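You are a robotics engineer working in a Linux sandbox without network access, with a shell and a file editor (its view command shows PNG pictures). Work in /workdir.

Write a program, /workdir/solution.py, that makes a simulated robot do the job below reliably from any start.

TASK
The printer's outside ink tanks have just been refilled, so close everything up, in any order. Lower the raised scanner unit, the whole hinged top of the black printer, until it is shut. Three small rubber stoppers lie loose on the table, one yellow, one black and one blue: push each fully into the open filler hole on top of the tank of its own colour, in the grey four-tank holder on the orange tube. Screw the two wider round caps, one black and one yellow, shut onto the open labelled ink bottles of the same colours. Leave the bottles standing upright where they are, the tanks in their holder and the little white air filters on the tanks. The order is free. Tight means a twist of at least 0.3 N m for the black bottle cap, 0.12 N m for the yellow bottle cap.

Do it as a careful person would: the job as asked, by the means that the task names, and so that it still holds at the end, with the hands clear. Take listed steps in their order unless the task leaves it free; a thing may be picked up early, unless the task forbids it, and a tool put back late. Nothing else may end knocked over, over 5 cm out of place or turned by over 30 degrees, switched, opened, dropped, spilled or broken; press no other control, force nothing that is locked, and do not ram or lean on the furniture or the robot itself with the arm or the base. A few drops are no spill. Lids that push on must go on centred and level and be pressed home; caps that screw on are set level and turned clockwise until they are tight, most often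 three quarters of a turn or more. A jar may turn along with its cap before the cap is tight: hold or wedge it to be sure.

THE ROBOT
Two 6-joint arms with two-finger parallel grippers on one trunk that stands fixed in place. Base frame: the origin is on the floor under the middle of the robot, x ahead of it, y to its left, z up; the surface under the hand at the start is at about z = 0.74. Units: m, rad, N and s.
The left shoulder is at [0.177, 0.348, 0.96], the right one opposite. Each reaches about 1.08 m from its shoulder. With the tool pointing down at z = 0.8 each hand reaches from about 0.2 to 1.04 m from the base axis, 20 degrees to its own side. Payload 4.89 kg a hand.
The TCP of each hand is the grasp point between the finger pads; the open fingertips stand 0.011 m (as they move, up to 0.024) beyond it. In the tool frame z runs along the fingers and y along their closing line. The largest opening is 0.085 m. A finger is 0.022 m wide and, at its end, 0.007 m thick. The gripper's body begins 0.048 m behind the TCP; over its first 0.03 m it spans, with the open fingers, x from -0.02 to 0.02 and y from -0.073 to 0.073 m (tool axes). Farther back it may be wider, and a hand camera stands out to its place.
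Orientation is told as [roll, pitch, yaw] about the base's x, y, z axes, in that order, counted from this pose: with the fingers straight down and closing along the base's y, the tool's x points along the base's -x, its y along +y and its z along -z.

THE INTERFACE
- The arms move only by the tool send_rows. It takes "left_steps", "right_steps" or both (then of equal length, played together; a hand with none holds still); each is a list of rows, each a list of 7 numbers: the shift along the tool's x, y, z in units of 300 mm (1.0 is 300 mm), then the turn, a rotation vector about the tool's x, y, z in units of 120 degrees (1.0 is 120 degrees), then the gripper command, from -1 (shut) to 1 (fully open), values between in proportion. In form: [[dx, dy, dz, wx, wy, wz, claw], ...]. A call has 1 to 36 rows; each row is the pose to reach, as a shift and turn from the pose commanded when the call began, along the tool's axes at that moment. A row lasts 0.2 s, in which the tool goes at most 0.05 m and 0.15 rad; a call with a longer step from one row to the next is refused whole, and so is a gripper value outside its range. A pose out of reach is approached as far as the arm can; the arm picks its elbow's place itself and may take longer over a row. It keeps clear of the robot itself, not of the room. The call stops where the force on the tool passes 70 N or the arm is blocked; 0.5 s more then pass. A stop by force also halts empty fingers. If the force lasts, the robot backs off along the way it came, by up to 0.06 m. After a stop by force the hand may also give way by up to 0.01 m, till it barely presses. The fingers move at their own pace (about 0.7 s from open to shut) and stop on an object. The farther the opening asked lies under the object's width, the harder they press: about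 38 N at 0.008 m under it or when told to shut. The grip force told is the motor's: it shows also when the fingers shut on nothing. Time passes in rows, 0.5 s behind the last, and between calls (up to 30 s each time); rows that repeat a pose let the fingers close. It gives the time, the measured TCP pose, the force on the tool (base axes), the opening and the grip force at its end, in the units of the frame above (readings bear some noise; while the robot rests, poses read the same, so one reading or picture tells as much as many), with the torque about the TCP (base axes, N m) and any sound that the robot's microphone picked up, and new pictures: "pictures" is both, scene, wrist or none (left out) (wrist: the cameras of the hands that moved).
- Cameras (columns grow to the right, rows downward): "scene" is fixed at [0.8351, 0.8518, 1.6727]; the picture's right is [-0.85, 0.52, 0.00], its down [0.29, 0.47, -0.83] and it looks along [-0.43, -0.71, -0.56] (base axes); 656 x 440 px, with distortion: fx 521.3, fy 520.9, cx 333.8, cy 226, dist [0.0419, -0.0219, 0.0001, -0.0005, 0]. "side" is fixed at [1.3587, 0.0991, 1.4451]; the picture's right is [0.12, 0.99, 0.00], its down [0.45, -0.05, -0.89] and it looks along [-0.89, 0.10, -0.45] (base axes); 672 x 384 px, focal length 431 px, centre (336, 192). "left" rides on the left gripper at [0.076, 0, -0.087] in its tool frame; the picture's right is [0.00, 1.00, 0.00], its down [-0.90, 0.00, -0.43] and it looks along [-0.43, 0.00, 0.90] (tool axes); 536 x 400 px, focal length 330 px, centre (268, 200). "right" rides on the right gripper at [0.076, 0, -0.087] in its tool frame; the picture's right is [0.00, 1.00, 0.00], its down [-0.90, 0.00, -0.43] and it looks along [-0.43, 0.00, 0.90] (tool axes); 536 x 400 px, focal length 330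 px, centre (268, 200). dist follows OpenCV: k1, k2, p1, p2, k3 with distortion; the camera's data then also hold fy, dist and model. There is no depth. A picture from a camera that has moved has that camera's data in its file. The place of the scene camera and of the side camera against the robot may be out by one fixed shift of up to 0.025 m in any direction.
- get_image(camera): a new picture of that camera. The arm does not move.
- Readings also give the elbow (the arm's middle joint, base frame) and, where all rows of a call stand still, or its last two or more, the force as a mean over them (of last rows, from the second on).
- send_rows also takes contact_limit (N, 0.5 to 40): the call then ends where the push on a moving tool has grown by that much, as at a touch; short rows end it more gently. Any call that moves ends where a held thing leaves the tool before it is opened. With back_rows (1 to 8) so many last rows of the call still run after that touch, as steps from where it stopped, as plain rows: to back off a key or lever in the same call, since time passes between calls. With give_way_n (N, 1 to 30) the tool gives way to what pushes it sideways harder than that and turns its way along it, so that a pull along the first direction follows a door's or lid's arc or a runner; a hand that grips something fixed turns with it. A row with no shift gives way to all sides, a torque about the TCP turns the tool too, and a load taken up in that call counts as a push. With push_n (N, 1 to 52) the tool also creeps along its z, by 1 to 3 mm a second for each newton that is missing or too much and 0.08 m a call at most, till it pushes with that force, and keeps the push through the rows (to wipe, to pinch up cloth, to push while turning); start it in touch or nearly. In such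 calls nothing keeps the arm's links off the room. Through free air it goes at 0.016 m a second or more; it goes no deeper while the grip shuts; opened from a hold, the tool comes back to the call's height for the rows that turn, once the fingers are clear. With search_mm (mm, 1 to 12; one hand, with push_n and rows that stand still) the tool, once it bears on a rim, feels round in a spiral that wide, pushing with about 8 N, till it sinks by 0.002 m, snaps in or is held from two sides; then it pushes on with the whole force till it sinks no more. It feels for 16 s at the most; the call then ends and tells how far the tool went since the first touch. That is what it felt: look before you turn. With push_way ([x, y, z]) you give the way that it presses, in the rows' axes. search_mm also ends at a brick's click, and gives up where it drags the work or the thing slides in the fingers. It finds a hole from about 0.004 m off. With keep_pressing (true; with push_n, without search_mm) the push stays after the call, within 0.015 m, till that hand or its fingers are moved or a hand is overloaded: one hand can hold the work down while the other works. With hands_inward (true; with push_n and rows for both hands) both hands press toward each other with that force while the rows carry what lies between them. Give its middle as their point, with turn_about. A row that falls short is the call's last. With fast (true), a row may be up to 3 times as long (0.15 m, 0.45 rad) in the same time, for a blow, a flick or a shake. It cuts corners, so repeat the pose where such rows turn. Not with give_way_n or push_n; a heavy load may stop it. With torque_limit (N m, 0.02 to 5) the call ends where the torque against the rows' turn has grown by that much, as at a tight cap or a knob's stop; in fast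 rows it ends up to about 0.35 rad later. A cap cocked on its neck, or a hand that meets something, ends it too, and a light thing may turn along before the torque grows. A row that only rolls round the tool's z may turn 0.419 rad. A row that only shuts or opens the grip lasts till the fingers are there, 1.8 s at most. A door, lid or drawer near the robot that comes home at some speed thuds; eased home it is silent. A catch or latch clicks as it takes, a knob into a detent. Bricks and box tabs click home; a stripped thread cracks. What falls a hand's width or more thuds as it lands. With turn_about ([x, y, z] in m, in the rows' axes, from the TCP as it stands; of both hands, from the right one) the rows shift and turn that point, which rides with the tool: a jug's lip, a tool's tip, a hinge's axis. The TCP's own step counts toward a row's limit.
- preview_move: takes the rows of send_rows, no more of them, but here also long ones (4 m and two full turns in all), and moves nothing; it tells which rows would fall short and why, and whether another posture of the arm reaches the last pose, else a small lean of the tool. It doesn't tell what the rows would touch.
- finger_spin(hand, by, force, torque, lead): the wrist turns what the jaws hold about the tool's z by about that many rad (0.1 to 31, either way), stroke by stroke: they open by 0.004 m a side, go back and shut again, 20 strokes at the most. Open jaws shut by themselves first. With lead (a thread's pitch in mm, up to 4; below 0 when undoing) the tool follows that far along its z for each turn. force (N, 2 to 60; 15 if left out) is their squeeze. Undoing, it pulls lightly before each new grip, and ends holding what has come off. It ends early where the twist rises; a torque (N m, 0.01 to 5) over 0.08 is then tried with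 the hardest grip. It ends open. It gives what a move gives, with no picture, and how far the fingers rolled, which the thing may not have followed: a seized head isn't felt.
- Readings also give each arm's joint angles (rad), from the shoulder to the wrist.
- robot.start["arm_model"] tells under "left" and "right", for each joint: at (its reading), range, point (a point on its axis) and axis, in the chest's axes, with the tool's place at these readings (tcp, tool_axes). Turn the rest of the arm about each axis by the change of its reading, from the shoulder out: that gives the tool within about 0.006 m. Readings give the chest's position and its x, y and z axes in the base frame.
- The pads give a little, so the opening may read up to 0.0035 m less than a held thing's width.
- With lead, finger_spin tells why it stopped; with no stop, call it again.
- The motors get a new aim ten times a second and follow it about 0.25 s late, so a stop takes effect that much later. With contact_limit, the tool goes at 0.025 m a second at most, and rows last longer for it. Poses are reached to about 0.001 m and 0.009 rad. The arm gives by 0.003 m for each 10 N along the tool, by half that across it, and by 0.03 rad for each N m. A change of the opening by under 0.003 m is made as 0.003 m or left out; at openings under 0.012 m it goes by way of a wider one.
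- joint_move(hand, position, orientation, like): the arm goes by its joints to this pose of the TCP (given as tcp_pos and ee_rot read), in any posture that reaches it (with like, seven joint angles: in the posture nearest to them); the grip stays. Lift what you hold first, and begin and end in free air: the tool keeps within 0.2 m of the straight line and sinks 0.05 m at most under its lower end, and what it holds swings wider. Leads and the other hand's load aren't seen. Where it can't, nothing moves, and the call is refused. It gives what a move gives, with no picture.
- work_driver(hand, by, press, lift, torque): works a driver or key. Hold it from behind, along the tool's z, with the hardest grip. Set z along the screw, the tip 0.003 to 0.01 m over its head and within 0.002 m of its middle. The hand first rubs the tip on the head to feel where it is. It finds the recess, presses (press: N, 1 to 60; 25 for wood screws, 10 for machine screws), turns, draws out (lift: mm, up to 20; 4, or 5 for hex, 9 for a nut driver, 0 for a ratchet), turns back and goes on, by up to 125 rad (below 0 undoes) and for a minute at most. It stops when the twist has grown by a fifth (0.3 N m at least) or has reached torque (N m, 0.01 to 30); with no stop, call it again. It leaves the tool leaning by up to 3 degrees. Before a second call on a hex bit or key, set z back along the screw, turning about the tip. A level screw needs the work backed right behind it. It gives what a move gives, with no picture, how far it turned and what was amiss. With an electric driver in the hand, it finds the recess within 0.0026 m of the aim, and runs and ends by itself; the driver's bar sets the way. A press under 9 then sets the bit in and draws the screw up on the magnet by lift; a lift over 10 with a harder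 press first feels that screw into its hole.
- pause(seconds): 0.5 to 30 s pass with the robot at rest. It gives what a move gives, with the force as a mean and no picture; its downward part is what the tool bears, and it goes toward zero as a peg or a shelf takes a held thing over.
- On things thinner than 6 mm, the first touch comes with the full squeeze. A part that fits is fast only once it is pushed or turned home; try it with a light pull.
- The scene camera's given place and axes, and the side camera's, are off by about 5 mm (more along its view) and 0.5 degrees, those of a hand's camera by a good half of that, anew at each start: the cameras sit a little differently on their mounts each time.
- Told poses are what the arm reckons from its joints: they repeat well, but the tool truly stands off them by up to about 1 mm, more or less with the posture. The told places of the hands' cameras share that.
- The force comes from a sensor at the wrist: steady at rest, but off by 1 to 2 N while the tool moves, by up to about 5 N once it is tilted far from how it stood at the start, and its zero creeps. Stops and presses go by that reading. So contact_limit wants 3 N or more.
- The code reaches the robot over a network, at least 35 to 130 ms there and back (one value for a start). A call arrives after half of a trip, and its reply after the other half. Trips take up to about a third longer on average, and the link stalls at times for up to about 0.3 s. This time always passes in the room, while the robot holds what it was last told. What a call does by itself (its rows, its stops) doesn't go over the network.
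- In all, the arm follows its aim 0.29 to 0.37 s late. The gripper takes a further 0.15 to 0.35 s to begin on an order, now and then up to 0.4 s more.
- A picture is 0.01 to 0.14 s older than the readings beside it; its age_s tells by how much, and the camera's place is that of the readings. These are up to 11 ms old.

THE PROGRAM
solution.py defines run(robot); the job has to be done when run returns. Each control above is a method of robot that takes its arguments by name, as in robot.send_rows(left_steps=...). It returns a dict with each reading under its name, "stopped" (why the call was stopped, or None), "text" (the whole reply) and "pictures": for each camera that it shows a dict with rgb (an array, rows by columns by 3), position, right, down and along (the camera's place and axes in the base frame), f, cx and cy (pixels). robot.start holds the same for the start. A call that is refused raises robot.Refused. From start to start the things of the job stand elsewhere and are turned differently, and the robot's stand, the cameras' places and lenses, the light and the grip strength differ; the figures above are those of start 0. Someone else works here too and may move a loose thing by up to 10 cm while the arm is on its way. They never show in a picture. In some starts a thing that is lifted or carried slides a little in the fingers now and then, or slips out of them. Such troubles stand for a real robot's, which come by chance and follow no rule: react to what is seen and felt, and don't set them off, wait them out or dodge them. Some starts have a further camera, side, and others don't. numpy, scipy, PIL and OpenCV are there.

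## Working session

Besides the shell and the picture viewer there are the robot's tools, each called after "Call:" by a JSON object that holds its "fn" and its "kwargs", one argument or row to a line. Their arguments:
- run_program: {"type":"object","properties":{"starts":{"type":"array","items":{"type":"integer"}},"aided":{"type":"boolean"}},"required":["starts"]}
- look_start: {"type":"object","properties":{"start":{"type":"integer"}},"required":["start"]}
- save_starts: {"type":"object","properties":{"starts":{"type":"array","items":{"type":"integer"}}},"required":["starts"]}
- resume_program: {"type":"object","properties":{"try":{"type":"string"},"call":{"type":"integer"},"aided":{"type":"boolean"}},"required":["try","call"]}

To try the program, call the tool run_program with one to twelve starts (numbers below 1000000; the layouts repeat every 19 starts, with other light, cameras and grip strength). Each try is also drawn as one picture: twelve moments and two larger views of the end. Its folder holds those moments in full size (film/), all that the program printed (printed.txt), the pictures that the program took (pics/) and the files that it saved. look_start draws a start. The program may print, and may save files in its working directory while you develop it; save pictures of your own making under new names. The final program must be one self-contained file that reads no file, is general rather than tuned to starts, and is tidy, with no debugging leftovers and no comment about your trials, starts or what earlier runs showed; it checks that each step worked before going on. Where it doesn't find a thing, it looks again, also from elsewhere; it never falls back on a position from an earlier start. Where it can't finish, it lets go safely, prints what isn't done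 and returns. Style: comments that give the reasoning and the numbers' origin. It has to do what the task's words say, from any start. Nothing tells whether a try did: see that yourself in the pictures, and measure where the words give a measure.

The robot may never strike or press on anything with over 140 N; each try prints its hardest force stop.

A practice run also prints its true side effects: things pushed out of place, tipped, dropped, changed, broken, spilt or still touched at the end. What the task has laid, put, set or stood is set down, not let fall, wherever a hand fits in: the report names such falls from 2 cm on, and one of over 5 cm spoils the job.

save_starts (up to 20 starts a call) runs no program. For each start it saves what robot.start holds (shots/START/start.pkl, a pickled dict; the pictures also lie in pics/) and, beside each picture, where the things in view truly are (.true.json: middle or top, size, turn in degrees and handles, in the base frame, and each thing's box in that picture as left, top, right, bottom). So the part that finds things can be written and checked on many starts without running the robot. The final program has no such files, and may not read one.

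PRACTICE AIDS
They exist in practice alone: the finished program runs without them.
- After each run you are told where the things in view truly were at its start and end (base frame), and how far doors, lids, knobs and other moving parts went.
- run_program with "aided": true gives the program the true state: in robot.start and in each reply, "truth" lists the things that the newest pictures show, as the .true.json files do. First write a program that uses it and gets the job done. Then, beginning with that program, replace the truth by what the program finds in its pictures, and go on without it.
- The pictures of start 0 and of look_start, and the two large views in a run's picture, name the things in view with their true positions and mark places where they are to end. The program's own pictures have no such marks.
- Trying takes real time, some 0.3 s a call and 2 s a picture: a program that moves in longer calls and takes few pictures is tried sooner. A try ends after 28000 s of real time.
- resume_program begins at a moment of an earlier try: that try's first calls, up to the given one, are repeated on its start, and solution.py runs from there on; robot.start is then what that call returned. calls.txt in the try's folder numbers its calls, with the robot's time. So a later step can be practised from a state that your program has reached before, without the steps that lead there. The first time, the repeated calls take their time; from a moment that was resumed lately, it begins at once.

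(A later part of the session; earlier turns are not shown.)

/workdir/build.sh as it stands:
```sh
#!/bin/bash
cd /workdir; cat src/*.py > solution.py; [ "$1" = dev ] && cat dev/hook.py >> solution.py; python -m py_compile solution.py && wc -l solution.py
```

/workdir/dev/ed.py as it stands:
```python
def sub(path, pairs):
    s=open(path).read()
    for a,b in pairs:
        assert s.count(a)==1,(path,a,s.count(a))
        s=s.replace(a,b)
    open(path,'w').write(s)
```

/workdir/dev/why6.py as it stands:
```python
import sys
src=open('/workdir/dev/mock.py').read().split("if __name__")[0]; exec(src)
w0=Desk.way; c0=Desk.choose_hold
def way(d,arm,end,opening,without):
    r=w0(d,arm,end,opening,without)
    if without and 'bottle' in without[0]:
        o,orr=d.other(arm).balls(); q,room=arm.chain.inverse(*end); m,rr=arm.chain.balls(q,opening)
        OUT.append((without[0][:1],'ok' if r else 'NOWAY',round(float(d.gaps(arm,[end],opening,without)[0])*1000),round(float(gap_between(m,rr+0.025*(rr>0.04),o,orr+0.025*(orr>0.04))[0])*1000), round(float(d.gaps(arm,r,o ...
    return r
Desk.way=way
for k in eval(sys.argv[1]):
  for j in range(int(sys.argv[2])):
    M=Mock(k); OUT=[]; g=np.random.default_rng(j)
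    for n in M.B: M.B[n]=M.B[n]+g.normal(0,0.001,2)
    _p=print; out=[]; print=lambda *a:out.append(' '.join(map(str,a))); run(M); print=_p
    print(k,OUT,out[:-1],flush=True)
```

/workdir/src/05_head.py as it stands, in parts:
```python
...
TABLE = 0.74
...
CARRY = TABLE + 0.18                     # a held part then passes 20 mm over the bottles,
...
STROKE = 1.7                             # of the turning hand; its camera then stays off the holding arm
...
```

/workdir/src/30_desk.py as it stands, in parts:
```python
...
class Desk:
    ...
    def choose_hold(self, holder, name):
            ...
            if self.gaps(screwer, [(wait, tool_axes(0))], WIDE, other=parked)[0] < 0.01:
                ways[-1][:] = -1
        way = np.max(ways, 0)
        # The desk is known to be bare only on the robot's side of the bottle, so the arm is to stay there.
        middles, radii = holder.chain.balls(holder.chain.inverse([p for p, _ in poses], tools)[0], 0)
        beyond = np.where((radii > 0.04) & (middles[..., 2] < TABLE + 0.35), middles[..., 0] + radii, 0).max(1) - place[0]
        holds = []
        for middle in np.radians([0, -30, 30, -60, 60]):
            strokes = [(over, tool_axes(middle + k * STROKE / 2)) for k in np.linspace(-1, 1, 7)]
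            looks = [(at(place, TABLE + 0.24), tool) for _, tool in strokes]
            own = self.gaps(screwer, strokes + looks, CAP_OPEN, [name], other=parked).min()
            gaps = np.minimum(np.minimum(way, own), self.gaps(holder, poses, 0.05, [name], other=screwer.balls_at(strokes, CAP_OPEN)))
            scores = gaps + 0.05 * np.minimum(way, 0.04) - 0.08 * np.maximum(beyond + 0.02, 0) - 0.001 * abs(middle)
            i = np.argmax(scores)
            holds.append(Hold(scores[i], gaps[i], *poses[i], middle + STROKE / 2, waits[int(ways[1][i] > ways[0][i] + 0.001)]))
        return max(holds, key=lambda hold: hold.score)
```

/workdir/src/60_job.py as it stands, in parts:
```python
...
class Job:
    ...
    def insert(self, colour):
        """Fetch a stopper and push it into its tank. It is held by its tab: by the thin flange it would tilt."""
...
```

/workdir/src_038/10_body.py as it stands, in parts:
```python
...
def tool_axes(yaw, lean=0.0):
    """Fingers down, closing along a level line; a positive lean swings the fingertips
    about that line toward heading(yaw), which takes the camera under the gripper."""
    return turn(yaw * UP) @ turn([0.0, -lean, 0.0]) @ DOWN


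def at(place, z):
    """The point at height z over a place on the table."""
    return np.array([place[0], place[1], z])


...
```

```bash
cd /workdir && cp -r src src_041 && python - <<'E'
import sys; sys.path.insert(0,'dev')
from ed import sub
sub('src/30_desk.py',[
("""            strokes = [(over, tool_axes(middle + k * STROKE / 2)) for k in np.linspace(-1, 1, 7)]
            looks = [(at(place, TABLE + 0.24), tool) for _, tool in strokes]
""","""            turning = [tool_axes(middle + k * STROKE / 2) for k in np.linspace(-1, 1, 7)]
            # The turning hand looks from high over the cap, and comes and goes at the carrying height.
            strokes = [(point, tool) for point in (over, at(place, CARRY)) for tool in turning]
            looks = [(at(place, TABLE + 0.24), tool) for tool in turning]
""")])
E
export OMP_NUM_THREADS=1; (python dev/why6.py "[11]" 4 > /tmp/a.txt; python dev/why6.py "range(0,8)" 2 >> /tmp/a.txt) & python dev/why6.py "range(8,19)" 2 > /tmp/b.txt; wait; cat /tmp/a.txt /tmp/b.txt | sed 's/, \[[-0-9., ]*\])/)/g'
```

```text
11 [('b', 'ok', 40, 36, 40), ('y', 'ok', 28, 28, 28)] []
11 [('b', 'ok', 40, 36, 40), ('y', 'ok', 28, 28, 28)] []
11 [('b', 'ok', 40, 36, 40), ('y', 'ok', 28, 28, 28)] []
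11 [('b', 'ok', 40, 36, 40), ('y', 'ok', 28, 28, 28)] []
0 [('b', 'ok', 36, 36, 36), ('y', 'ok', 26, 14, 26)] []
0 [('b', 'ok', 36, 36, 36), ('y', 'ok', 26, 15, 26)] []
1 [('b', 'ok', 31, 31, 31), ('y', 'ok', 31, 21, 31)] []
1 [('b', 'ok', 31, 31, 31), ('y', 'ok', 31, 22, 31)] []
2 [('b', 'ok', 28, 28, 28), ('y', 'ok', 23, 23, 23)] []
2 [('b', 'ok', 28, 28, 28), ('y', 'ok', 23, 23, 23)] []
3 [('b', 'ok', 31, 28, 31), ('y', 'ok', 40, 40, 40)] []
3 [('b', 'ok', 31, 29, 31), ('y', 'ok', 40, 40, 40)] []
4 [('b', 'ok', 28, 28, 28), ('y', 'ok', 26, 26, 26)] []
4 [('b', 'ok', 28, 28, 28), ('y', 'ok', 26, 26, 26)] []
5 [('b', 'ok', 35, 10, 35), ('y', 'ok', 31, 30, 31)] []
5 [('b', 'ok', 35, 10, 35), ('y', 'ok', 31, 30, 31)] []
6 [('b', 'ok', 28, 28, 28), ('y', 'ok', 31, 31, 31)] []
6 [('b', 'ok', 28, 28, 28), ('y', 'ok', 31, 31, 31)] []
7 [('b', 'ok', 44, 27, 44), ('y', 'ok', 28, 28, 28)] []
7 [('b', 'ok', 44, 28, 44), ('y', 'ok', 28, 28, 28)] []
8 [('b', 'ok', 23, 23, 23), ('y', 'ok', 23, 23, 23)] []
8 [('b', 'ok', 23, 23, 23), ('y', 'ok', 23, 23, 23)] []
9 [('b', 'ok', 28, 28, 28), ('y', 'ok', 29, 29, 29)] []
9 [('b', 'ok', 28, 28, 28), ('y', 'ok', 29, 29, 29)] []
10 [('b', 'ok', 31, 34, 31), ('y', 'ok', 33, 33, 33)] []
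10 [('b', 'ok', 31, 34, 31), ('y', 'ok', 33, 33, 33)] []
11 [('b', 'ok', 40, 36, 40), ('y', 'ok', 28, 28, 28)] []
11 [('b', 'ok', 40, 36, 40), ('y', 'ok', 28, 28, 28)] []
12 [('b', 'ok', 28, 28, 28), ('y', 'ok', 41, 41, 41)] []
12 [('b', 'ok', 28, 28, 28), ('y', 'ok', 41, 41, 41)] []
13 [('b', 'ok', 40, 26, 40), ('y', 'ok', 44, 44, 44)] []
13 [('b', 'ok', 40, 26, 40), ('y', 'ok', 44, 44, 44)] []
14 [('b', 'ok', 28, 28, 28), ('y', 'ok', 23, 21, 22)] []
14 [('b', 'ok', 28, 28, 28), ('y', 'ok', 23, 21, 22)] []
15 [('b', 'ok', 28, 28, 28), ('y', 'ok', 28, 28, 28)] []
15 [('b', 'ok', 28, 28, 28), ('y', 'ok', 28, 28, 28)] []
16 [('b', 'ok', 44, 44, 44), ('y', 'ok', 45, 45, 45)] []
16 [('b', 'ok', 44, 44, 44), ('y', 'ok', 45, 45, 45)] []
17 [('b', 'ok', 36, 17, 36), ('y', 'ok', 36, 36, 36)] []
17 [('b', 'ok', 36, 17, 36), ('y', 'ok', 36, 36, 36)] []
18 [('b', 'ok', 36, 16, 36), ('y', 'ok', 37, 22, 37)] []
18 [('b', 'ok', 36, 16, 36), ('y', 'ok', 37, 23, 37)] []
```

```bash
cd /workdir && ./build.sh dev; df -h /workdir | tail -1
```

```text
1535 solution.py
/dev/vda        252G  4.7G   77G   6% /
```

Call:
{"fn": "run_program", "kwargs": {
  "starts": [55,56,57,58,59,60,61,62,63,64,65,66],
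  "aided": true
}}

```text
start 55: the program ran to its end; ended at 509 s after 290 calls; force stops 0; side effects: none; picture: runs/043_start55/film.png
truly, at the start (base frame, m): scanner unit middle [0.954, 0.289, 0.987], turned to 31.3 degrees (shut 0.0, open 50.0); cyan tank stopper middle [0.33, 0.0, 0.748], turned -90.0 degrees; cyan ink tank middle [0.553, -0.002, 0.782], turned -90.0 degrees; yellow tank stopper middle [0.37, 0.07, 0.748], turned -90.0 degrees; yellow ink tank middle [0.508, 0.042, 0.782], turned -90.0 degrees; black tank stopper middle [0.39, -0.06, 0.748], turned -90.0 degrees; black ink tank middle [0.508, -0.002, 0.782], turned -90.0 degrees; black ink bottle middle [0.403, -0.264, 0.801], turned -5.0 degrees; yellow ink bottle middle [0.298, 0.145, 0.801], turned 42.0 degrees
truly, at the end (base frame, m): scanner unit middle [0.919, 0.289, 0.91], turned to 0.2 degrees (shut 0.0, open 50.0); cyan tank stopper middle [0.554, -0.002, 0.825], turned -95.0 degrees; cyan ink tank middle [0.554, -0.002, 0.782], turned -90.0 degrees; yellow tank stopper middle [0.509, 0.042, 0.825], turned -94.0 degrees; yellow ink tank middle [0.509, 0.042, 0.782], turned -90.0 degrees; black tank stopper middle [0.509, -0.002, 0.825], turned -85.0 degrees; black ink tank middle [0.509, -0.002, 0.782], turned -90.0 degrees; black ink bottle middle [0.403, -0.263, 0.801], turned -5.0 degrees; yellow ink bottle middle [0.299, 0.146, 0.801], turned 42.0 degrees; spray bottle trigger middle [0.555, 0.637, 0.965], turned to -0.0 degrees (shut 0.0, open 20.0)
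truly, parts that move: scanner unit turns from 0 (shut) to 50 (open) degrees: 31.3 at the start, 0.1 to 31.3 on the way, 0.2 at the end; spray bottle trigger turns from 0 (shut) to 20 (open) degrees: -0 at the start, -0 to -0 on the way, -0 at the end; computer power button slides from 0 (shut) to 2 (open) mm: -0 at the start, -0 to -0 on the way, -0 at the end; start key slides from 0 (shut) to 1 (open) mm: -0 at the start, -0 to -0 on the way, -0 at the end; stop key slides from 0 (shut) to 1 (open) mm: -0 at the start, -0 to -0 on the way, -0 at the end; document lid turns from 0 (shut) to 100 (open) degrees: -0 at the start, -0 to -0 on the way, -0 at the end; minus key slides from 0 (shut) to 1 (open) mm: -0 at the start, -0 to -0 on the way, -0 at the end; copy key slides from 0 (shut) to 1 (open) mm: -0 at the start, -0 to -0 on the way, -0 at the end
All done.

start 56: the program ran to its end; ended at 625 s after 354 calls; force stops 0; side effects: none; picture: runs/043_start56/film.png
truly, at the start (base frame, m): scanner unit middle [0.904, 0.19, 0.987], turned to 31.3 degrees (shut 0.0, open 50.0); cyan tank stopper middle [0.28, -0.1, 0.748], turned -90.0 degrees; cyan ink tank middle [0.503, -0.102, 0.782], turned -90.0 degrees; yellow tank stopper middle [0.32, -0.03, 0.748], turned -90.0 degrees; yellow ink tank middle [0.458, -0.058, 0.782], turned -90.0 degrees; black tank stopper middle [0.34, -0.16, 0.748], turned -90.0 degrees; black ink tank middle [0.458, -0.102, 0.782], turned -90.0 degrees; black ink bottle middle [0.38, -0.253, 0.801], turned 167.0 degrees; yellow ink bottle middle [0.307, 0.225, 0.801], turned 135.0 degrees
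truly, at the end (base frame, m): scanner unit middle [0.869, 0.19, 0.91], turned to 0.2 degrees (shut 0.0, open 50.0); cyan tank stopper middle [0.503, -0.102, 0.825], turned -95.0 degrees; cyan ink tank middle [0.503, -0.102, 0.782], turned -90.0 degrees; yellow tank stopper middle [0.459, -0.058, 0.825], turned -94.0 degrees; yellow ink tank middle [0.459, -0.058, 0.782], turned -90.0 degrees; black tank stopper middle [0.459, -0.102, 0.825], turned -85.0 degrees; black ink tank middle [0.459, -0.102, 0.782], turned -90.0 degrees; black ink bottle middle [0.379, -0.252, 0.801], turned 167.0 degrees; yellow ink bottle middle [0.308, 0.224, 0.801], turned 135.0 degrees; spray bottle trigger middle [0.505, 0.537, 0.965], turned to -0.0 degrees (shut 0.0, open 20.0)
truly, parts that move: scanner unit turns from 0 (shut) to 50 (open) degrees: 31.3 at the start, 0 to 31.3 on the way, 0.2 at the end; spray bottle trigger turns from 0 (shut) to 20 (open) degrees: -0 at the start, -0 to -0 on the way, -0 at the end; computer power button slides from 0 (shut) to 2 (open) mm: -0 at the start, -0 to -0 on the way, -0 at the end; scan key slides from 0 (shut) to 1 (open) mm: -0 at the start, -0 to -0 on the way, -0 at the end; power key slides from 0 (shut) to 1 (open) mm: -0 at the start, -0 to -0 on the way, -0 at the end; stop key slides from 0 (shut) to 1 (open) mm: -0 at the start, -0 to -0 on the way, -0 at the end; document lid turns from 0 (shut) to 100 (open) degrees: -0 at the start, -0 to -0 on the way, -0 at the end; minus key slides from 0 (shut) to 1 (open) mm: -0 at the start, -0 to -0 on the way, -0 at the end
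All done.

start 57: the program ran to its end; ended at 484 s after 265 calls; force stops 0; side effects: none; picture: runs/043_start57/film.png
truly, at the start (base frame, m): scanner unit middle [0.954, 0.239, 0.987], turned to 31.3 degrees (shut 0.0, open 50.0); cyan tank stopper middle [0.33, -0.05, 0.748], turned -90.0 degrees; cyan ink tank middle [0.552, -0.052, 0.782], turned -90.0 degrees; yellow tank stopper middle [0.37, 0.02, 0.748], turned -90.0 degrees; yellow ink tank middle [0.508, -0.008, 0.782], turned -90.0 degrees; black tank stopper middle [0.39, -0.11, 0.748], turned -90.0 degrees; black ink tank middle [0.507, -0.052, 0.782], turned -90.0 degrees; black ink bottle middle [0.435, -0.183, 0.801], turned -84.0 degrees; yellow ink bottle middle [0.431, 0.138, 0.801], turned -127.0 degrees; spray bottle trigger middle [0.555, 0.587, 0.965], turned to -0.0 degrees (shut 0.0, open 20.0)
truly, at the end (base frame, m): scanner unit middle [0.919, 0.239, 0.91], turned to 0.2 degrees (shut 0.0, open 50.0); cyan tank stopper middle [0.553, -0.052, 0.825], turned -95.0 degrees; cyan ink tank middle [0.553, -0.052, 0.782], turned -90.0 degrees; yellow tank stopper middle [0.509, -0.008, 0.825], turned -94.0 degrees; yellow ink tank middle [0.509, -0.008, 0.782], turned -90.0 degrees; black tank stopper middle [0.509, -0.053, 0.825], turned -85.0 degrees; black ink tank middle [0.509, -0.053, 0.782], turned -90.0 degrees; black ink bottle middle [0.435, -0.182, 0.801], turned -84.0 degrees; yellow ink bottle middle [0.431, 0.139, 0.801], turned -126.0 degrees; spray bottle trigger middle [0.555, 0.587, 0.965], turned to -0.0 degrees (shut 0.0, open 20.0)
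truly, parts that move: scanner unit turns from 0 (shut) to 50 (open) degrees: 31.3 at the start, 0.1 to 31.3 on the way, 0.2 at the end; spray bottle trigger turns from 0 (shut) to 20 (open) degrees: -0 at the start, -0 to -0 on the way, -0 at the end; computer power button slides from 0 (shut) to 2 (open) mm: -0 at the start, -0 to -0 on the way, -0 at the end; document lid turns from 0 (shut) to 100 (open) degrees: -0 at the start, -0 to -0 on the way, -0 at the end; minus key slides from 0 (shut) to 1 (open) mm: -0 at the start, -0 to -0 on the way, -0 at the end; copy key slides from 0 (shut) to 1 (open) mm: -0 at the start, -0 to -0 on the way, -0 at the end; plus key slides from 0 (shut) to 1 (open) mm: -0 at the start, -0 to -0 on the way, -0 at the end; test key slides from 0 (shut) to 1 (open) mm: -0 at the start, -0 to -0 on the way, -0 at the end
All done.

start 58: the program ran to its end; ended at 762 s after 394 calls; force stops 0; side effects: none; picture: runs/043_start58/film.png
truly, at the start (base frame, m): scanner unit middle [0.954, 0.19, 0.987], turned to 31.3 degrees (shut 0.0, open 50.0); cyan tank stopper middle [0.33, -0.1, 0.748], turned -90.0 degrees; cyan ink tank middle [0.553, -0.102, 0.782], turned -90.0 degrees; yellow tank stopper middle [0.37, -0.03, 0.748], turned -90.0 degrees; yellow ink tank middle [0.508, -0.058, 0.782], turned -90.0 degrees; black tank stopper middle [0.39, -0.16, 0.748], turned -90.0 degrees; black ink tank middle [0.508, -0.102, 0.782], turned -90.0 degrees; black ink bottle middle [0.357, -0.483, 0.801], turned -66.0 degrees; yellow ink bottle middle [0.377, 0.326, 0.801], turned 31.0 degrees
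truly, at the end (base frame, m): scanner unit middle [0.919, 0.19, 0.91], turned to 0.2 degrees (shut 0.0, open 50.0); cyan tank stopper middle [0.553, -0.103, 0.825], turned -95.0 degrees; cyan ink tank middle [0.553, -0.103, 0.782], turned -90.0 degrees; yellow tank stopper middle [0.509, -0.06, 0.825], turned -88.0 degrees; yellow ink tank middle [0.509, -0.06, 0.782], turned -90.0 degrees; black tank stopper middle [0.509, -0.103, 0.825], turned -85.0 degrees; black ink tank middle [0.509, -0.103, 0.782], turned -90.0 degrees; black ink bottle middle [0.356, -0.482, 0.801], turned -66.0 degrees; yellow ink bottle middle [0.375, 0.327, 0.801], turned 30.0 degrees; spray bottle trigger middle [0.555, 0.537, 0.965], turned to -0.0 degrees (shut 0.0, open 20.0)
truly, parts that move: scanner unit turns from 0 (shut) to 50 (open) degrees: 31.3 at the start, 0.1 to 31.3 on the way, 0.2 at the end; spray bottle trigger turns from 0 (shut) to 20 (open) degrees: -0 at the start, -0 to -0 on the way, -0 at the end; computer power button slides from 0 (shut) to 2 (open) mm: -0 at the start, -0 to -0 on the way, -0 at the end; start key slides from 0 (shut) to 1 (open) mm: -0 at the start, -0 to -0 on the way, -0 at the end; scan key slides from 0 (shut) to 1 (open) mm: -0 at the start, -0 to -0 on the way, -0 at the end; power key slides from 0 (shut) to 1 (open) mm: -0 at the start, -0 to -0 on the way, -0 at the end; stop key slides from 0 (shut) to 1 (open) mm: -0 at the start, -0 to -0 on the way, -0 at the end; document lid turns from 0 (shut) to 100 (open) degrees: -0 at the start, -0 to -0 on the way, -0 at the end
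the yellow stopper: the left hand did not get to [ 0.505 -0.054  0.895]: stopped in row 4 (left hand): the held thing left the tool; the commanded pose is now the measured one
the black cap: the black cap is no longer where it was
All done.

start 59: the program ran to its end; ended at 602 s after 324 calls; force stops 0; side effects: none; picture: runs/043_start59/film.png
truly, at the start (base frame, m): scanner unit middle [1.004, 0.189, 0.987], turned to 31.3 degrees (shut 0.0, open 50.0); cyan tank stopper middle [0.38, -0.1, 0.748], turned -90.0 degrees; cyan ink tank middle [0.602, -0.102, 0.782], turned -90.0 degrees; yellow tank stopper middle [0.42, -0.03, 0.748], turned -90.0 degrees; yellow ink tank middle [0.558, -0.058, 0.782], turned -90.0 degrees; black tank stopper middle [0.44, -0.16, 0.748], turned -90.0 degrees; black ink tank middle [0.558, -0.102, 0.782], turned -90.0 degrees; black ink bottle middle [0.44, -0.451, 0.801], turned 130.0 degrees; yellow ink bottle middle [0.426, 0.031, 0.801], turned -120.0 degrees
truly, at the end (base frame, m): scanner unit middle [0.969, 0.189, 0.91], turned to 0.2 degrees (shut 0.0, open 50.0); cyan tank stopper middle [0.603, -0.103, 0.825], turned -95.0 degrees; cyan ink tank middle [0.603, -0.103, 0.782], turned -90.0 degrees; yellow tank stopper middle [0.559, -0.058, 0.825], turned -95.0 degrees; yellow ink tank middle [0.559, -0.058, 0.782], turned -90.0 degrees; black tank stopper middle [0.559, -0.102, 0.825], turned -85.0 degrees; black ink tank middle [0.559, -0.102, 0.782], turned -90.0 degrees; black ink bottle middle [0.44, -0.452, 0.801], turned 130.0 degrees; yellow ink bottle middle [0.425, 0.031, 0.801], turned -120.0 degrees; spray bottle trigger middle [0.605, 0.537, 0.965], turned to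 -0.0 degrees (shut 0.0, open 20.0)
truly, parts that move: scanner unit turns from 0 (shut) to 50 (open) degrees: 31.3 at the start, 0.1 to 31.3 on the way, 0.2 at the end; spray bottle trigger turns from 0 (shut) to 20 (open) degrees: -0 at the start, -0 to -0 on the way, -0 at the end; computer power button slides from 0 (shut) to 2 (open) mm: -0 at the start, -0 to -0 on the way, -0 at the end; start key slides from 0 (shut) to 1 (open) mm: -0 at the start, -0 to -0 on the way, -0 at the end; document lid turns from 0 (shut) to 100 (open) degrees: -0 at the start, -0 to -0 on the way, -0 at the end; minus key slides from 0 (shut) to 1 (open) mm: -0 at the start, -0 to -0 on the way, -0 at the end; copy key slides from 0 (shut) to 1 (open) mm: -0 at the start, -0 to -0 on the way, -0 at the end; plus key slides from 0 (shut) to 1 (open) mm: -0 at the start, -0 to -0 on the way, -0 at the end
the black cap: what was taken for the black cap has another shape
All done.

start 60: the program ran to its end; ended at 495 s after 266 calls; force stops 0; side effects: none; picture: runs/043_start60/film.png
truly, at the start (base frame, m): scanner unit middle [0.904, 0.239, 0.987], turned to 31.3 degrees (shut 0.0, open 50.0); cyan tank stopper middle [0.28, -0.05, 0.748], turned -90.0 degrees; cyan ink tank middle [0.502, -0.052, 0.782], turned -90.0 degrees; yellow tank stopper middle [0.32, 0.02, 0.748], turned -90.0 degrees; yellow ink tank middle [0.458, -0.008, 0.782], turned -90.0 degrees; black tank stopper middle [0.34, -0.11, 0.748], turned -90.0 degrees; black ink tank middle [0.458, -0.052, 0.782], turned -90.0 degrees; black ink bottle middle [0.399, -0.35, 0.801], turned 66.0 degrees; yellow ink bottle middle [0.359, 0.352, 0.801], turned -133.0 degrees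; spray bottle trigger middle [0.505, 0.587, 0.965], turned to -0.0 degrees (shut 0.0, open 20.0); air filter middle [0.469, -0.042, 0.83], turned -90.0 degrees; air filter middle [0.491, -0.042, 0.83], turned -90.0 degrees; air filter middle [0.469, -0.018, 0.83], turned -90.0 degrees; air filter middle [0.491, -0.018, 0.83], turned -90.0 degrees
truly, at the end (base frame, m): scanner unit middle [0.869, 0.239, 0.91], turned to 0.2 degrees (shut 0.0, open 50.0); cyan tank stopper middle [0.503, -0.053, 0.825], turned -95.0 degrees; cyan ink tank middle [0.503, -0.053, 0.782], turned -90.0 degrees; yellow tank stopper middle [0.459, -0.009, 0.825], turned -95.0 degrees; yellow ink tank middle [0.459, -0.009, 0.782], turned -90.0 degrees; black tank stopper middle [0.458, -0.053, 0.825], turned -86.0 degrees; black ink tank middle [0.458, -0.053, 0.782], turned -90.0 degrees; black ink bottle middle [0.398, -0.349, 0.801], turned 66.0 degrees; yellow ink bottle middle [0.359, 0.351, 0.801], turned -131.0 degrees; spray bottle trigger middle [0.505, 0.587, 0.965], turned to -0.0 degrees (shut 0.0, open 20.0)
truly, parts that move: scanner unit turns from 0 (shut) to 50 (open) degrees: 31.3 at the start, 0.1 to 31.3 on the way, 0.2 at the end; spray bottle trigger turns from 0 (shut) to 20 (open) degrees: -0 at the start, -0 to -0 on the way, -0 at the end; computer power button slides from 0 (shut) to 2 (open) mm: -0 at the start, -0 to -0 on the way, -0 at the end; scan key slides from 0 (shut) to 1 (open) mm: -0 at the start, -0 to -0 on the way, -0 at the end; power key slides from 0 (shut) to 1 (open) mm: -0 at the start, -0 to -0 on the way, -0 at the end; control panel turns from 0 (shut) to 72 (open) degrees: 57 at the start, 56.9 to 57 on the way, 56.9 at the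 end; output tray slides from 0 (shut) to 160 (open) mm: 160 at the start, 160 to 160 on the way, 160 at the end; stop key slides from 0 (shut) to 1 (open) mm: -0 at the start, -0 to -0 on the way, -0 at the end
All done.

start 61: the program ran to its end; ended at 533 s after 289 calls; force stops 0; side effects: none; picture: runs/043_start61/film.png
truly, at the start (base frame, m): scanner unit middle [0.904, 0.239, 0.987], turned to 31.3 degrees (shut 0.0, open 50.0); cyan tank stopper middle [0.28, -0.05, 0.748], turned -90.0 degrees; cyan ink tank middle [0.502, -0.052, 0.782], turned -90.0 degrees; yellow tank stopper middle [0.32, 0.02, 0.748], turned -90.0 degrees; yellow ink tank middle [0.457, -0.008, 0.782], turned -90.0 degrees; black tank stopper middle [0.34, -0.11, 0.748], turned -90.0 degrees; black ink tank middle [0.457, -0.052, 0.782], turned -90.0 degrees; black ink bottle middle [0.45, -0.416, 0.801], turned 173.0 degrees; yellow ink bottle middle [0.42, 0.111, 0.801], turned -169.0 degrees
truly, at the end (base frame, m): scanner unit middle [0.869, 0.239, 0.91], turned to 0.2 degrees (shut 0.0, open 50.0); cyan tank stopper middle [0.503, -0.052, 0.825], turned -95.0 degrees; cyan ink tank middle [0.503, -0.052, 0.782], turned -90.0 degrees; yellow tank stopper middle [0.459, -0.008, 0.825], turned -94.0 degrees; yellow ink tank middle [0.459, -0.008, 0.782], turned -90.0 degrees; black tank stopper middle [0.459, -0.053, 0.825], turned -85.0 degrees; black ink tank middle [0.459, -0.053, 0.782], turned -90.0 degrees; black ink bottle middle [0.45, -0.416, 0.801], turned 174.0 degrees; yellow ink bottle middle [0.42, 0.111, 0.801], turned -170.0 degrees; spray bottle trigger middle [0.505, 0.587, 0.965], turned to -0.0 degrees (shut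 0.0, open 20.0)
truly, parts that move: scanner unit turns from 0 (shut) to 50 (open) degrees: 31.3 at the start, 0 to 31.3 on the way, 0.2 at the end; spray bottle trigger turns from 0 (shut) to 20 (open) degrees: -0 at the start, -0 to -0 on the way, -0 at the end; computer power button slides from 0 (shut) to 2 (open) mm: -0 at the start, -0 to -0 on the way, -0 at the end; document lid turns from 0 (shut) to 100 (open) degrees: -0 at the start, -0 to -0 on the way, -0 at the end; minus key slides from 0 (shut) to 1 (open) mm: -0 at the start, -0 to -0 on the way, -0 at the end; copy key slides from 0 (shut) to 1 (open) mm: -0 at the start, -0 to -0 on the way, -0 at the end; plus key slides from 0 (shut) to 1 (open) mm: -0 at the start, -0 to -0 on the way, -0 at the end; test key slides from 0 (shut) to 1 (open) mm: -0 at the start, -0 to -0 on the way, -0 at the end
All done.

start 62: the program ran to its end; ended at 477 s after 266 calls; force stops 0; side effects: none; picture: runs/043_start62/film.png
truly, at the start (base frame, m): scanner unit middle [1.004, 0.289, 0.987], turned to 31.3 degrees (shut 0.0, open 50.0); cyan tank stopper middle [0.38, 0.0, 0.748], turned -90.0 degrees; cyan ink tank middle [0.603, -0.002, 0.782], turned -90.0 degrees; yellow tank stopper middle [0.42, 0.07, 0.748], turned -90.0 degrees; yellow ink tank middle [0.558, 0.042, 0.782], turned -90.0 degrees; black tank stopper middle [0.44, -0.06, 0.748], turned -90.0 degrees; black ink tank middle [0.558, -0.002, 0.782], turned -90.0 degrees; black ink bottle middle [0.389, -0.305, 0.801], turned -85.0 degrees; yellow ink bottle middle [0.365, 0.293, 0.801], turned 162.0 degrees
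truly, at the end (base frame, m): scanner unit middle [0.969, 0.289, 0.91], turned to 0.2 degrees (shut 0.0, open 50.0); cyan tank stopper middle [0.604, -0.002, 0.825], turned -95.0 degrees; cyan ink tank middle [0.604, -0.002, 0.782], turned -90.0 degrees; yellow tank stopper middle [0.559, 0.042, 0.825], turned -93.0 degrees; yellow ink tank middle [0.559, 0.042, 0.782], turned -90.0 degrees; black tank stopper middle [0.56, -0.002, 0.825], turned -84.0 degrees; black ink tank middle [0.56, -0.002, 0.782], turned -90.0 degrees; black ink bottle middle [0.389, -0.304, 0.801], turned -85.0 degrees; yellow ink bottle middle [0.365, 0.293, 0.801], turned 162.0 degrees; spray bottle trigger middle [0.605, 0.637, 0.965], turned to -0.0 degrees (shut 0.0, open 20.0)
truly, parts that move: scanner unit turns from 0 (shut) to 50 (open) degrees: 31.3 at the start, 0.1 to 31.3 on the way, 0.2 at the end; spray bottle trigger turns from 0 (shut) to 20 (open) degrees: -0 at the start, -0 to -0 on the way, -0 at the end; computer power button slides from 0 (shut) to 2 (open) mm: -0 at the start, -0 to -0 on the way, -0 at the end; start key slides from 0 (shut) to 1 (open) mm: -0 at the start, -0 to -0 on the way, -0 at the end; stop key slides from 0 (shut) to 1 (open) mm: -0 at the start, -0 to -0 on the way, -0 at the end; scan key slides from 0 (shut) to 1 (open) mm: -0 at the start, -0 to -0 on the way, -0 at the end; document lid turns from 0 (shut) to 100 (open) degrees: -0 at the start, -0 to -0 on the way, -0 at the end; minus key slides from 0 (shut) to 1 (open) mm: -0 at the start, -0 to -0 on the way, -0 at the end
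All done.

start 63: the program ran to its end; ended at 573 s after 306 calls; force stops 0; side effects: none; picture: runs/043_start63/film.png
truly, at the start (base frame, m): scanner unit middle [1.004, 0.19, 0.987], turned to 31.3 degrees (shut 0.0, open 50.0); cyan tank stopper middle [0.38, -0.1, 0.748], turned -90.0 degrees; cyan ink tank middle [0.603, -0.102, 0.782], turned -90.0 degrees; yellow tank stopper middle [0.42, -0.03, 0.748], turned -90.0 degrees; yellow ink tank middle [0.558, -0.058, 0.782], turned -90.0 degrees; black tank stopper middle [0.44, -0.16, 0.748], turned -90.0 degrees; black ink tank middle [0.558, -0.102, 0.782], turned -90.0 degrees; black ink bottle middle [0.556, -0.377, 0.801], turned 2.0 degrees; yellow ink bottle middle [0.333, -0.047, 0.801], turned 146.0 degrees; spray bottle trigger middle [0.605, 0.537, 0.965], turned to -0.0 degrees (shut 0.0, open 20.0)
truly, at the end (base frame, m): scanner unit middle [0.969, 0.19, 0.91], turned to 0.2 degrees (shut 0.0, open 50.0); cyan tank stopper middle [0.603, -0.102, 0.825], turned -95.0 degrees; cyan ink tank middle [0.603, -0.102, 0.782], turned -90.0 degrees; yellow tank stopper middle [0.559, -0.058, 0.825], turned -94.0 degrees; yellow ink tank middle [0.559, -0.058, 0.782], turned -90.0 degrees; black tank stopper middle [0.559, -0.103, 0.825], turned -85.0 degrees; black ink tank middle [0.559, -0.103, 0.782], turned -90.0 degrees; black ink bottle middle [0.557, -0.375, 0.801], turned 2.0 degrees; yellow ink bottle middle [0.331, -0.046, 0.801], turned 146.0 degrees; spray bottle trigger middle [0.605, 0.537, 0.965], turned to -0.0 degrees (shut 0.0, open 20.0)
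truly, parts that move: scanner unit turns from 0 (shut) to 50 (open) degrees: 31.3 at the start, 0.1 to 31.3 on the way, 0.2 at the end; spray bottle trigger turns from 0 (shut) to 20 (open) degrees: -0 at the start, -0 to -0 on the way, -0 at the end; computer power button slides from 0 (shut) to 2 (open) mm: -0 at the start, -0 to -0 on the way, -0 at the end; document lid turns from 0 (shut) to 100 (open) degrees: -0 at the start, -0 to -0 on the way, -0 at the end; minus key slides from 0 (shut) to 1 (open) mm: -0 at the start, -0 to -0 on the way, -0 at the end; copy key slides from 0 (shut) to 1 (open) mm: -0 at the start, -0 to -0 on the way, -0 at the end; plus key slides from 0 (shut) to 1 (open) mm: -0 at the start, -0 to -0 on the way, -0 at the end; test key slides from 0 (shut) to 1 (open) mm: -0 at the start, -0 to -0 on the way, -0 at the end
All done.

start 64: the program ran to its end; ended at 487 s after 277 calls; force stops 0; side effects: none; picture: runs/043_start64/film.png
truly, at the start (base frame, m): scanner unit middle [1.054, 0.289, 0.987], turned to 31.3 degrees (shut 0.0, open 50.0); cyan tank stopper middle [0.43, 0.0, 0.748], turned -90.0 degrees; cyan ink tank middle [0.653, -0.002, 0.782], turned -90.0 degrees; yellow tank stopper middle [0.47, 0.07, 0.748], turned -90.0 degrees; yellow ink tank middle [0.608, 0.042, 0.782], turned -90.0 degrees; black tank stopper middle [0.49, -0.06, 0.748], turned -90.0 degrees; black ink tank middle [0.608, -0.002, 0.782], turned -90.0 degrees; black ink bottle middle [0.458, -0.35, 0.801], turned 18.0 degrees; yellow ink bottle middle [0.515, 0.231, 0.801], turned 26.0 degrees
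truly, at the end (base frame, m): scanner unit middle [1.019, 0.289, 0.91], turned to 0.2 degrees (shut 0.0, open 50.0); cyan tank stopper middle [0.653, -0.002, 0.825], turned -94.0 degrees; cyan ink tank middle [0.653, -0.002, 0.782], turned -90.0 degrees; yellow tank stopper middle [0.608, 0.041, 0.825], turned -94.0 degrees; yellow ink tank middle [0.608, 0.041, 0.782], turned -90.0 degrees; black tank stopper middle [0.609, -0.002, 0.825], turned -85.0 degrees; black ink tank middle [0.609, -0.002, 0.782], turned -90.0 degrees; black ink bottle middle [0.458, -0.35, 0.801], turned 17.0 degrees; yellow ink bottle middle [0.516, 0.23, 0.801], turned 26.0 degrees
truly, parts that move: scanner unit turns from 0 (shut) to 50 (open) degrees: 31.3 at the start, 0.1 to 31.3 on the way, 0.2 at the end; computer power button slides from 0 (shut) to 2 (open) mm: -0 at the start, -0 to -0 on the way, -0 at the end; document lid turns from 0 (shut) to 100 (open) degrees: -0 at the start, -0 to -0 on the way, -0 at the end; minus key slides from 0 (shut) to 1 (open) mm: -0 at the start, -0 to -0 on the way, -0 at the end; copy key slides from 0 (shut) to 1 (open) mm: -0 at the start, -0 to -0 on the way, -0 at the end; plus key slides from 0 (shut) to 1 (open) mm: -0 at the start, -0 to -0 on the way, -0 at the end; test key slides from 0 (shut) to 1 (open) mm: -0 at the start, -0 to -0 on the way, -0 at the end; back key slides from 0 (shut) to 1 (open) mm: -0 at the start, -0 to -0 on the way, -0 at the end
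All done.

start 65: the program ran to its end; ended at 687 s after 372 calls; force stops 0; side effects: none; picture: runs/043_start65/film.png
truly, at the start (base frame, m): scanner unit middle [0.954, 0.339, 0.987], turned to 31.3 degrees (shut 0.0, open 50.0); cyan tank stopper middle [0.33, 0.05, 0.748], turned -90.0 degrees; cyan ink tank middle [0.553, 0.048, 0.782], turned -90.0 degrees; yellow tank stopper middle [0.37, 0.12, 0.748], turned -90.0 degrees; yellow ink tank middle [0.508, 0.092, 0.782], turned -90.0 degrees; black tank stopper middle [0.39, -0.01, 0.748], turned -90.0 degrees; black ink tank middle [0.508, 0.048, 0.782], turned -90.0 degrees; black ink bottle middle [0.386, -0.195, 0.801], turned 66.0 degrees; yellow ink bottle middle [0.41, 0.056, 0.801], turned 116.0 degrees
truly, at the end (base frame, m): scanner unit middle [0.919, 0.339, 0.91], turned to 0.1 degrees (shut 0.0, open 50.0); cyan tank stopper middle [0.553, 0.048, 0.825], turned -95.0 degrees; cyan ink tank middle [0.553, 0.048, 0.782], turned -90.0 degrees; yellow tank stopper middle [0.508, 0.092, 0.825], turned -94.0 degrees; yellow ink tank middle [0.508, 0.092, 0.782], turned -90.0 degrees; black tank stopper middle [0.509, 0.048, 0.825], turned -85.0 degrees; black ink tank middle [0.509, 0.048, 0.782], turned -90.0 degrees; black ink bottle middle [0.385, -0.195, 0.801], turned 66.0 degrees; yellow ink bottle middle [0.41, 0.056, 0.801], turned 116.0 degrees; spray bottle trigger middle [0.555, 0.687, 0.965], turned to -0.0 degrees (shut 0.0, open 20.0)
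truly, parts that move: scanner unit turns from 0 (shut) to 50 (open) degrees: 31.3 at the start, 0.1 to 31.3 on the way, 0.1 at the end; spray bottle trigger turns from 0 (shut) to 20 (open) degrees: -0 at the start, -0 to -0 on the way, -0 at the end; computer power button slides from 0 (shut) to 2 (open) mm: -0 at the start, -0 to -0 on the way, -0 at the end; document lid turns from 0 (shut) to 100 (open) degrees: -0 at the start, -0 to -0 on the way, -0 at the end; minus key slides from 0 (shut) to 1 (open) mm: -0 at the start, -0 to -0 on the way, -0 at the end; copy key slides from 0 (shut) to 1 (open) mm: -0 at the start, -0 to -0 on the way, -0 at the end; plus key slides from 0 (shut) to 1 (open) mm: -0 at the start, -0 to -0 on the way, -0 at the end; test key slides from 0 (shut) to 1 (open) mm: -0 at the start, -0 to -0 on the way, -0 at the end
All done.

start 66: the program ran to its end; ended at 580 s after 328 calls; force stops 0; side effects: none; picture: runs/043_start66/film.png
truly, at the start (base frame, m): scanner unit middle [1.004, 0.189, 0.987], turned to 31.3 degrees (shut 0.0, open 50.0); cyan tank stopper middle [0.38, -0.1, 0.748], turned -90.0 degrees; cyan ink tank middle [0.602, -0.102, 0.782], turned -90.0 degrees; yellow tank stopper middle [0.42, -0.03, 0.748], turned -90.0 degrees; yellow ink tank middle [0.558, -0.058, 0.782], turned -90.0 degrees; black tank stopper middle [0.44, -0.16, 0.748], turned -90.0 degrees; black ink tank middle [0.558, -0.102, 0.782], turned -90.0 degrees; black ink bottle middle [0.429, -0.395, 0.801], turned 11.0 degrees; yellow ink bottle middle [0.539, 0.1, 0.801], turned 14.0 degrees; spray bottle trigger middle [0.605, 0.537, 0.965], turned to -0.0 degrees (shut 0.0, open 20.0)
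truly, at the end (base frame, m): scanner unit middle [0.969, 0.189, 0.91], turned to 0.3 degrees (shut 0.0, open 50.0); cyan tank stopper middle [0.604, -0.102, 0.825], turned -97.0 degrees; cyan ink tank middle [0.604, -0.102, 0.782], turned -92.0 degrees; yellow tank stopper middle [0.56, -0.057, 0.825], turned -96.0 degrees; yellow ink tank middle [0.56, -0.057, 0.782], turned -92.0 degrees; black tank stopper middle [0.559, -0.1, 0.825], turned -87.0 degrees; black ink tank middle [0.559, -0.1, 0.782], turned -92.0 degrees; black ink bottle middle [0.429, -0.395, 0.801], turned 12.0 degrees; yellow ink bottle middle [0.541, 0.101, 0.801], turned 15.0 degrees; spray bottle trigger middle [0.605, 0.537, 0.965], turned to -0.0 degrees (shut 0.0, open 20.0)
truly, parts that move: scanner unit turns from 0 (shut) to 50 (open) degrees: 31.3 at the start, 0.1 to 31.3 on the way, 0.3 at the end; spray bottle trigger turns from 0 (shut) to 20 (open) degrees: -0 at the start, -0 to -0 on the way, -0 at the end; computer power button slides from 0 (shut) to 2 (open) mm: -0 at the start, -0 to -0 on the way, -0 at the end; start key slides from 0 (shut) to 1 (open) mm: -0 at the start, -0 to -0 on the way, -0 at the end; stop key slides from 0 (shut) to 1 (open) mm: -0 at the start, -0 to -0 on the way, -0 at the end; document lid turns from 0 (shut) to 100 (open) degrees: -0 at the start, -0 to -0 on the way, -0 at the end; minus key slides from 0 (shut) to 1 (open) mm: -0 at the start, -0 to -0 on the way, -0 at the end; copy key slides from 0 (shut) to 1 (open) mm: -0 at the start, -0 to -0 on the way, -0 at the end
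All done.
```

```bash
cd /workdir; grep -n -B7 -A1 "TROUBLE the black cap\|TROUBLE what" runs/043_start5[89]/log.txt | cut -c1-200 | sed 's/runs.043_//'; echo; python - <<'E'
import re,glob
for f in sorted(glob.glob('runs/04[23]_*/log.txt')):
    out=[];cur=None
    for l in open(f):
        m=re.search(r'in hand (\w+ \w+) (\[.*\]) tilt (\d+)',l)
        if m: cur=[m[1][0]+m[1].split()[1][0],m[2],0]; out.append(cur)
        if cur and re.search(r"'push_n': (7|15)\}",l): cur[2]+=1
    print(f[5:16],*[f'{a}:{n}'+(b if n>6 else '') for a,b,n in out])
E
grep -h "measured .* cap" runs/043*/log.txt | cut -c1-100 | awk '{print $4,$5,$9,$10,$11}' | tr '\n' ';'
```

```text
start58/log.txt-52- 178.1 #111   fit 3 cost 3.01 miss 0.25 shift [-1.2, 2.1] angle -10
start58/log.txt-53- 178.1 #111 measured right black cap [0.3296, -0.2791] err [-0.4, 0.9] angle -10 tilt 0 mount [2.3, 0.5, -1.1, -0.5, 2.3, -0.1]
start58/log.txt-54- 185.6 #117   neck 3 0.65 [-1.3, 4.2]
start58/log.txt-55- 185.6 #117 bottle right black bottle [0.3567, -0.4818] err [-0.3, 1.2]
start58/log.txt-56- 185.6 #117 MOVE_ASIDE  black cap right
start58/log.txt-57- 185.6 #117 PICK {'leeway': 0.007} right black cap
start58/log.txt-58- 190.0 #119   fit 1 cost 2.03 miss 1.21 shift [-0.3, -0.8] angle -10
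start58/log.txt:59: 190.0 #119 TROUBLE the black cap is no longer where it was
start58/log.txt-60- 190.0 #119 RECOVER 
--
start59/log.txt-79- 225.2 #134      grip l 0.0098 -> 0.01 [ 0.5542 -0.054   0.8513] [0.3 0.2 0.1]
start59/log.txt-80- 227.5 #136      grip l 0 -> 0.0 [ 0.554  -0.0539  0.8682] [-0.1  0.3 -0.3]
start59/log.txt-81- 229.1 #137      l {'contact_limit': 25} [ 0.555  -0.0545  0.8569] yaw 0.79 F [-2.6  2.5 22.2] Tz 0.02 op 0.0 
start59/log.txt-82- 230.3 #138 survey {'cyan tank': [-1.0, -0.3], 'yellow bottle': [-0.5, -0.2], 'black bottle': [-2.0, 3.0], 'yellow cap': [2.8, -2.7], 'black cap': [0.3, -0.4]} 0.007
start59/log.txt-83- 230.3 #138 CAP  black
start59/log.txt-84- 240.5 #141    (true) yellow tank stopper [0.559, -0.058, 0.825] tilt 0 [0.816, 0.833]
start59/log.txt-85- 245.2 #145   fit 3 cost 7.83 miss 1.50 shift [-0.4, 0.2] angle -11
start59/log.txt:86: 245.2 #145 TROUBLE what was taken for the black cap has another shape
start59/log.txt-87- 245.2 #145 RECOVER 

042_start49 cs:1 bs:1 ys:1 bc:4 yc:6
042_start50 cs:1 bs:1 ys:1 bc:10[0.3, -0.3, 18.6] yc:4
042_start52 cs:1 ys:1 bc:22[-0.2, -0.6, 18.6] yc:4 bs:1
043_start55 cs:1 bs:1 ys:1 bc:4 yc:4
043_start56 cs:1 bs:1 ys:1 bc:6 yc:10[-0.4, 0.1, 18.1]
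043_start57 cs:1 bs:1 ys:1 bc:4 yc:4
043_start58 cs:1 bs:1 yc:4 ys:1 bc:4
043_start59 cs:1 bs:1 ys:1 yc:4 bc:6
043_start60 cs:1 bs:1 ys:1 bc:4 yc:4
043_start61 cs:1 bs:1 ys:1 bc:4 yc:4
043_start62 cs:1 bs:1 ys:1 bc:5 yc:4
043_start63 cs:1 bs:1 ys:1 bc:4 yc:5
043_start64 cs:1 bs:1 ys:1 bc:6 yc:8[1.0, -1.3, 18.9]
043_start65 cs:1 bs:1 ys:1 bc:16[-0.3, -0.3, 18.8] yc:4
043_start66 cs:1 bs:1 ys:1 bc:24[-0.3, -0.0, 17.2] yc:4
left black err [0.7, 0.5];right yellow err [-0.4, -0.6];right yellow err [0.0, -0.0];left black err [-1.3, 0.0];left black err [-0.8, -0.4];right yellow err [0.4, -0.2];left black err [-1.1, -0.1];right yellow err [-0.2, 0.6];right black err [-0.4, 0.9];right yellow err [-0.6, 0.6];right black err [-0.5, 0.9];right black err [-0.7, 0.7];right yellow err [0.7, -0.2];right black err [-0.3, -0.1];left black err [-0.6, -0.2];left yellow err [0.1, 0.3];right black err [-0.2, -0.1];right black err [-0.1, -0.8];right yellow err [0.7, -0.7];left black err [0.2, 0.4];right yellow err [-0.3, -0.8];right black err [0.6, 0.9];left yellow err [-0.9, -0.6];left black err [-0.8, 1.5];right yellow err [-0.3, -0.3];left black err [-1.3, 1.0];left yellow err [-1.4, 0.5];left yellow err [-1.3, 0.9];right black err [-0.4, 0.8];right yellow err [-0.3, 0.6];
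```

```bash
cd /workdir; ls; ls src; wc -l src/*.py; diff -r src src_041; cat build.sh
```

```text
__pycache__
build.sh
dev
lg.sh
lt.sh
mock.sh
mont.py
pics
runs
shots
solution.py
src
src_023
src_031
src_034
src_038
src_041
src_old
start0
survey.py
v
05_head.py
10_body.py
20_arm.py
30_desk.py
40_view.py
50_find.py
60_job.py
   74 src/05_head.py
  140 src/10_body.py
  147 src/20_arm.py
  154 src/30_desk.py
   75 src/40_view.py
  307 src/50_find.py
  568 src/60_job.py
 1465 total
diff -r src/30_desk.py src_041/30_desk.py
145,148c145,146
<             turning = [tool_axes(middle + k * STROKE / 2) for k in np.linspace(-1, 1, 7)]
<             # The turning hand looks from high over the cap, and comes and goes at the carrying height.
<             strokes = [(point, tool) for point in (over, at(place, CARRY)) for tool in turning]
<             looks = [(at(place, TABLE + 0.24), tool) for tool in turning]
---
>             strokes = [(over, tool_axes(middle + k * STROKE / 2)) for k in np.linspace(-1, 1, 7)]
>             looks = [(at(place, TABLE + 0.24), tool) for _, tool in strokes]
#!/bin/bash
cd /workdir; cat src/*.py > solution.py; [ "$1" = dev ] && cat dev/hook.py >> solution.py; python -m py_compile solution.py && wc -l solution.py
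```

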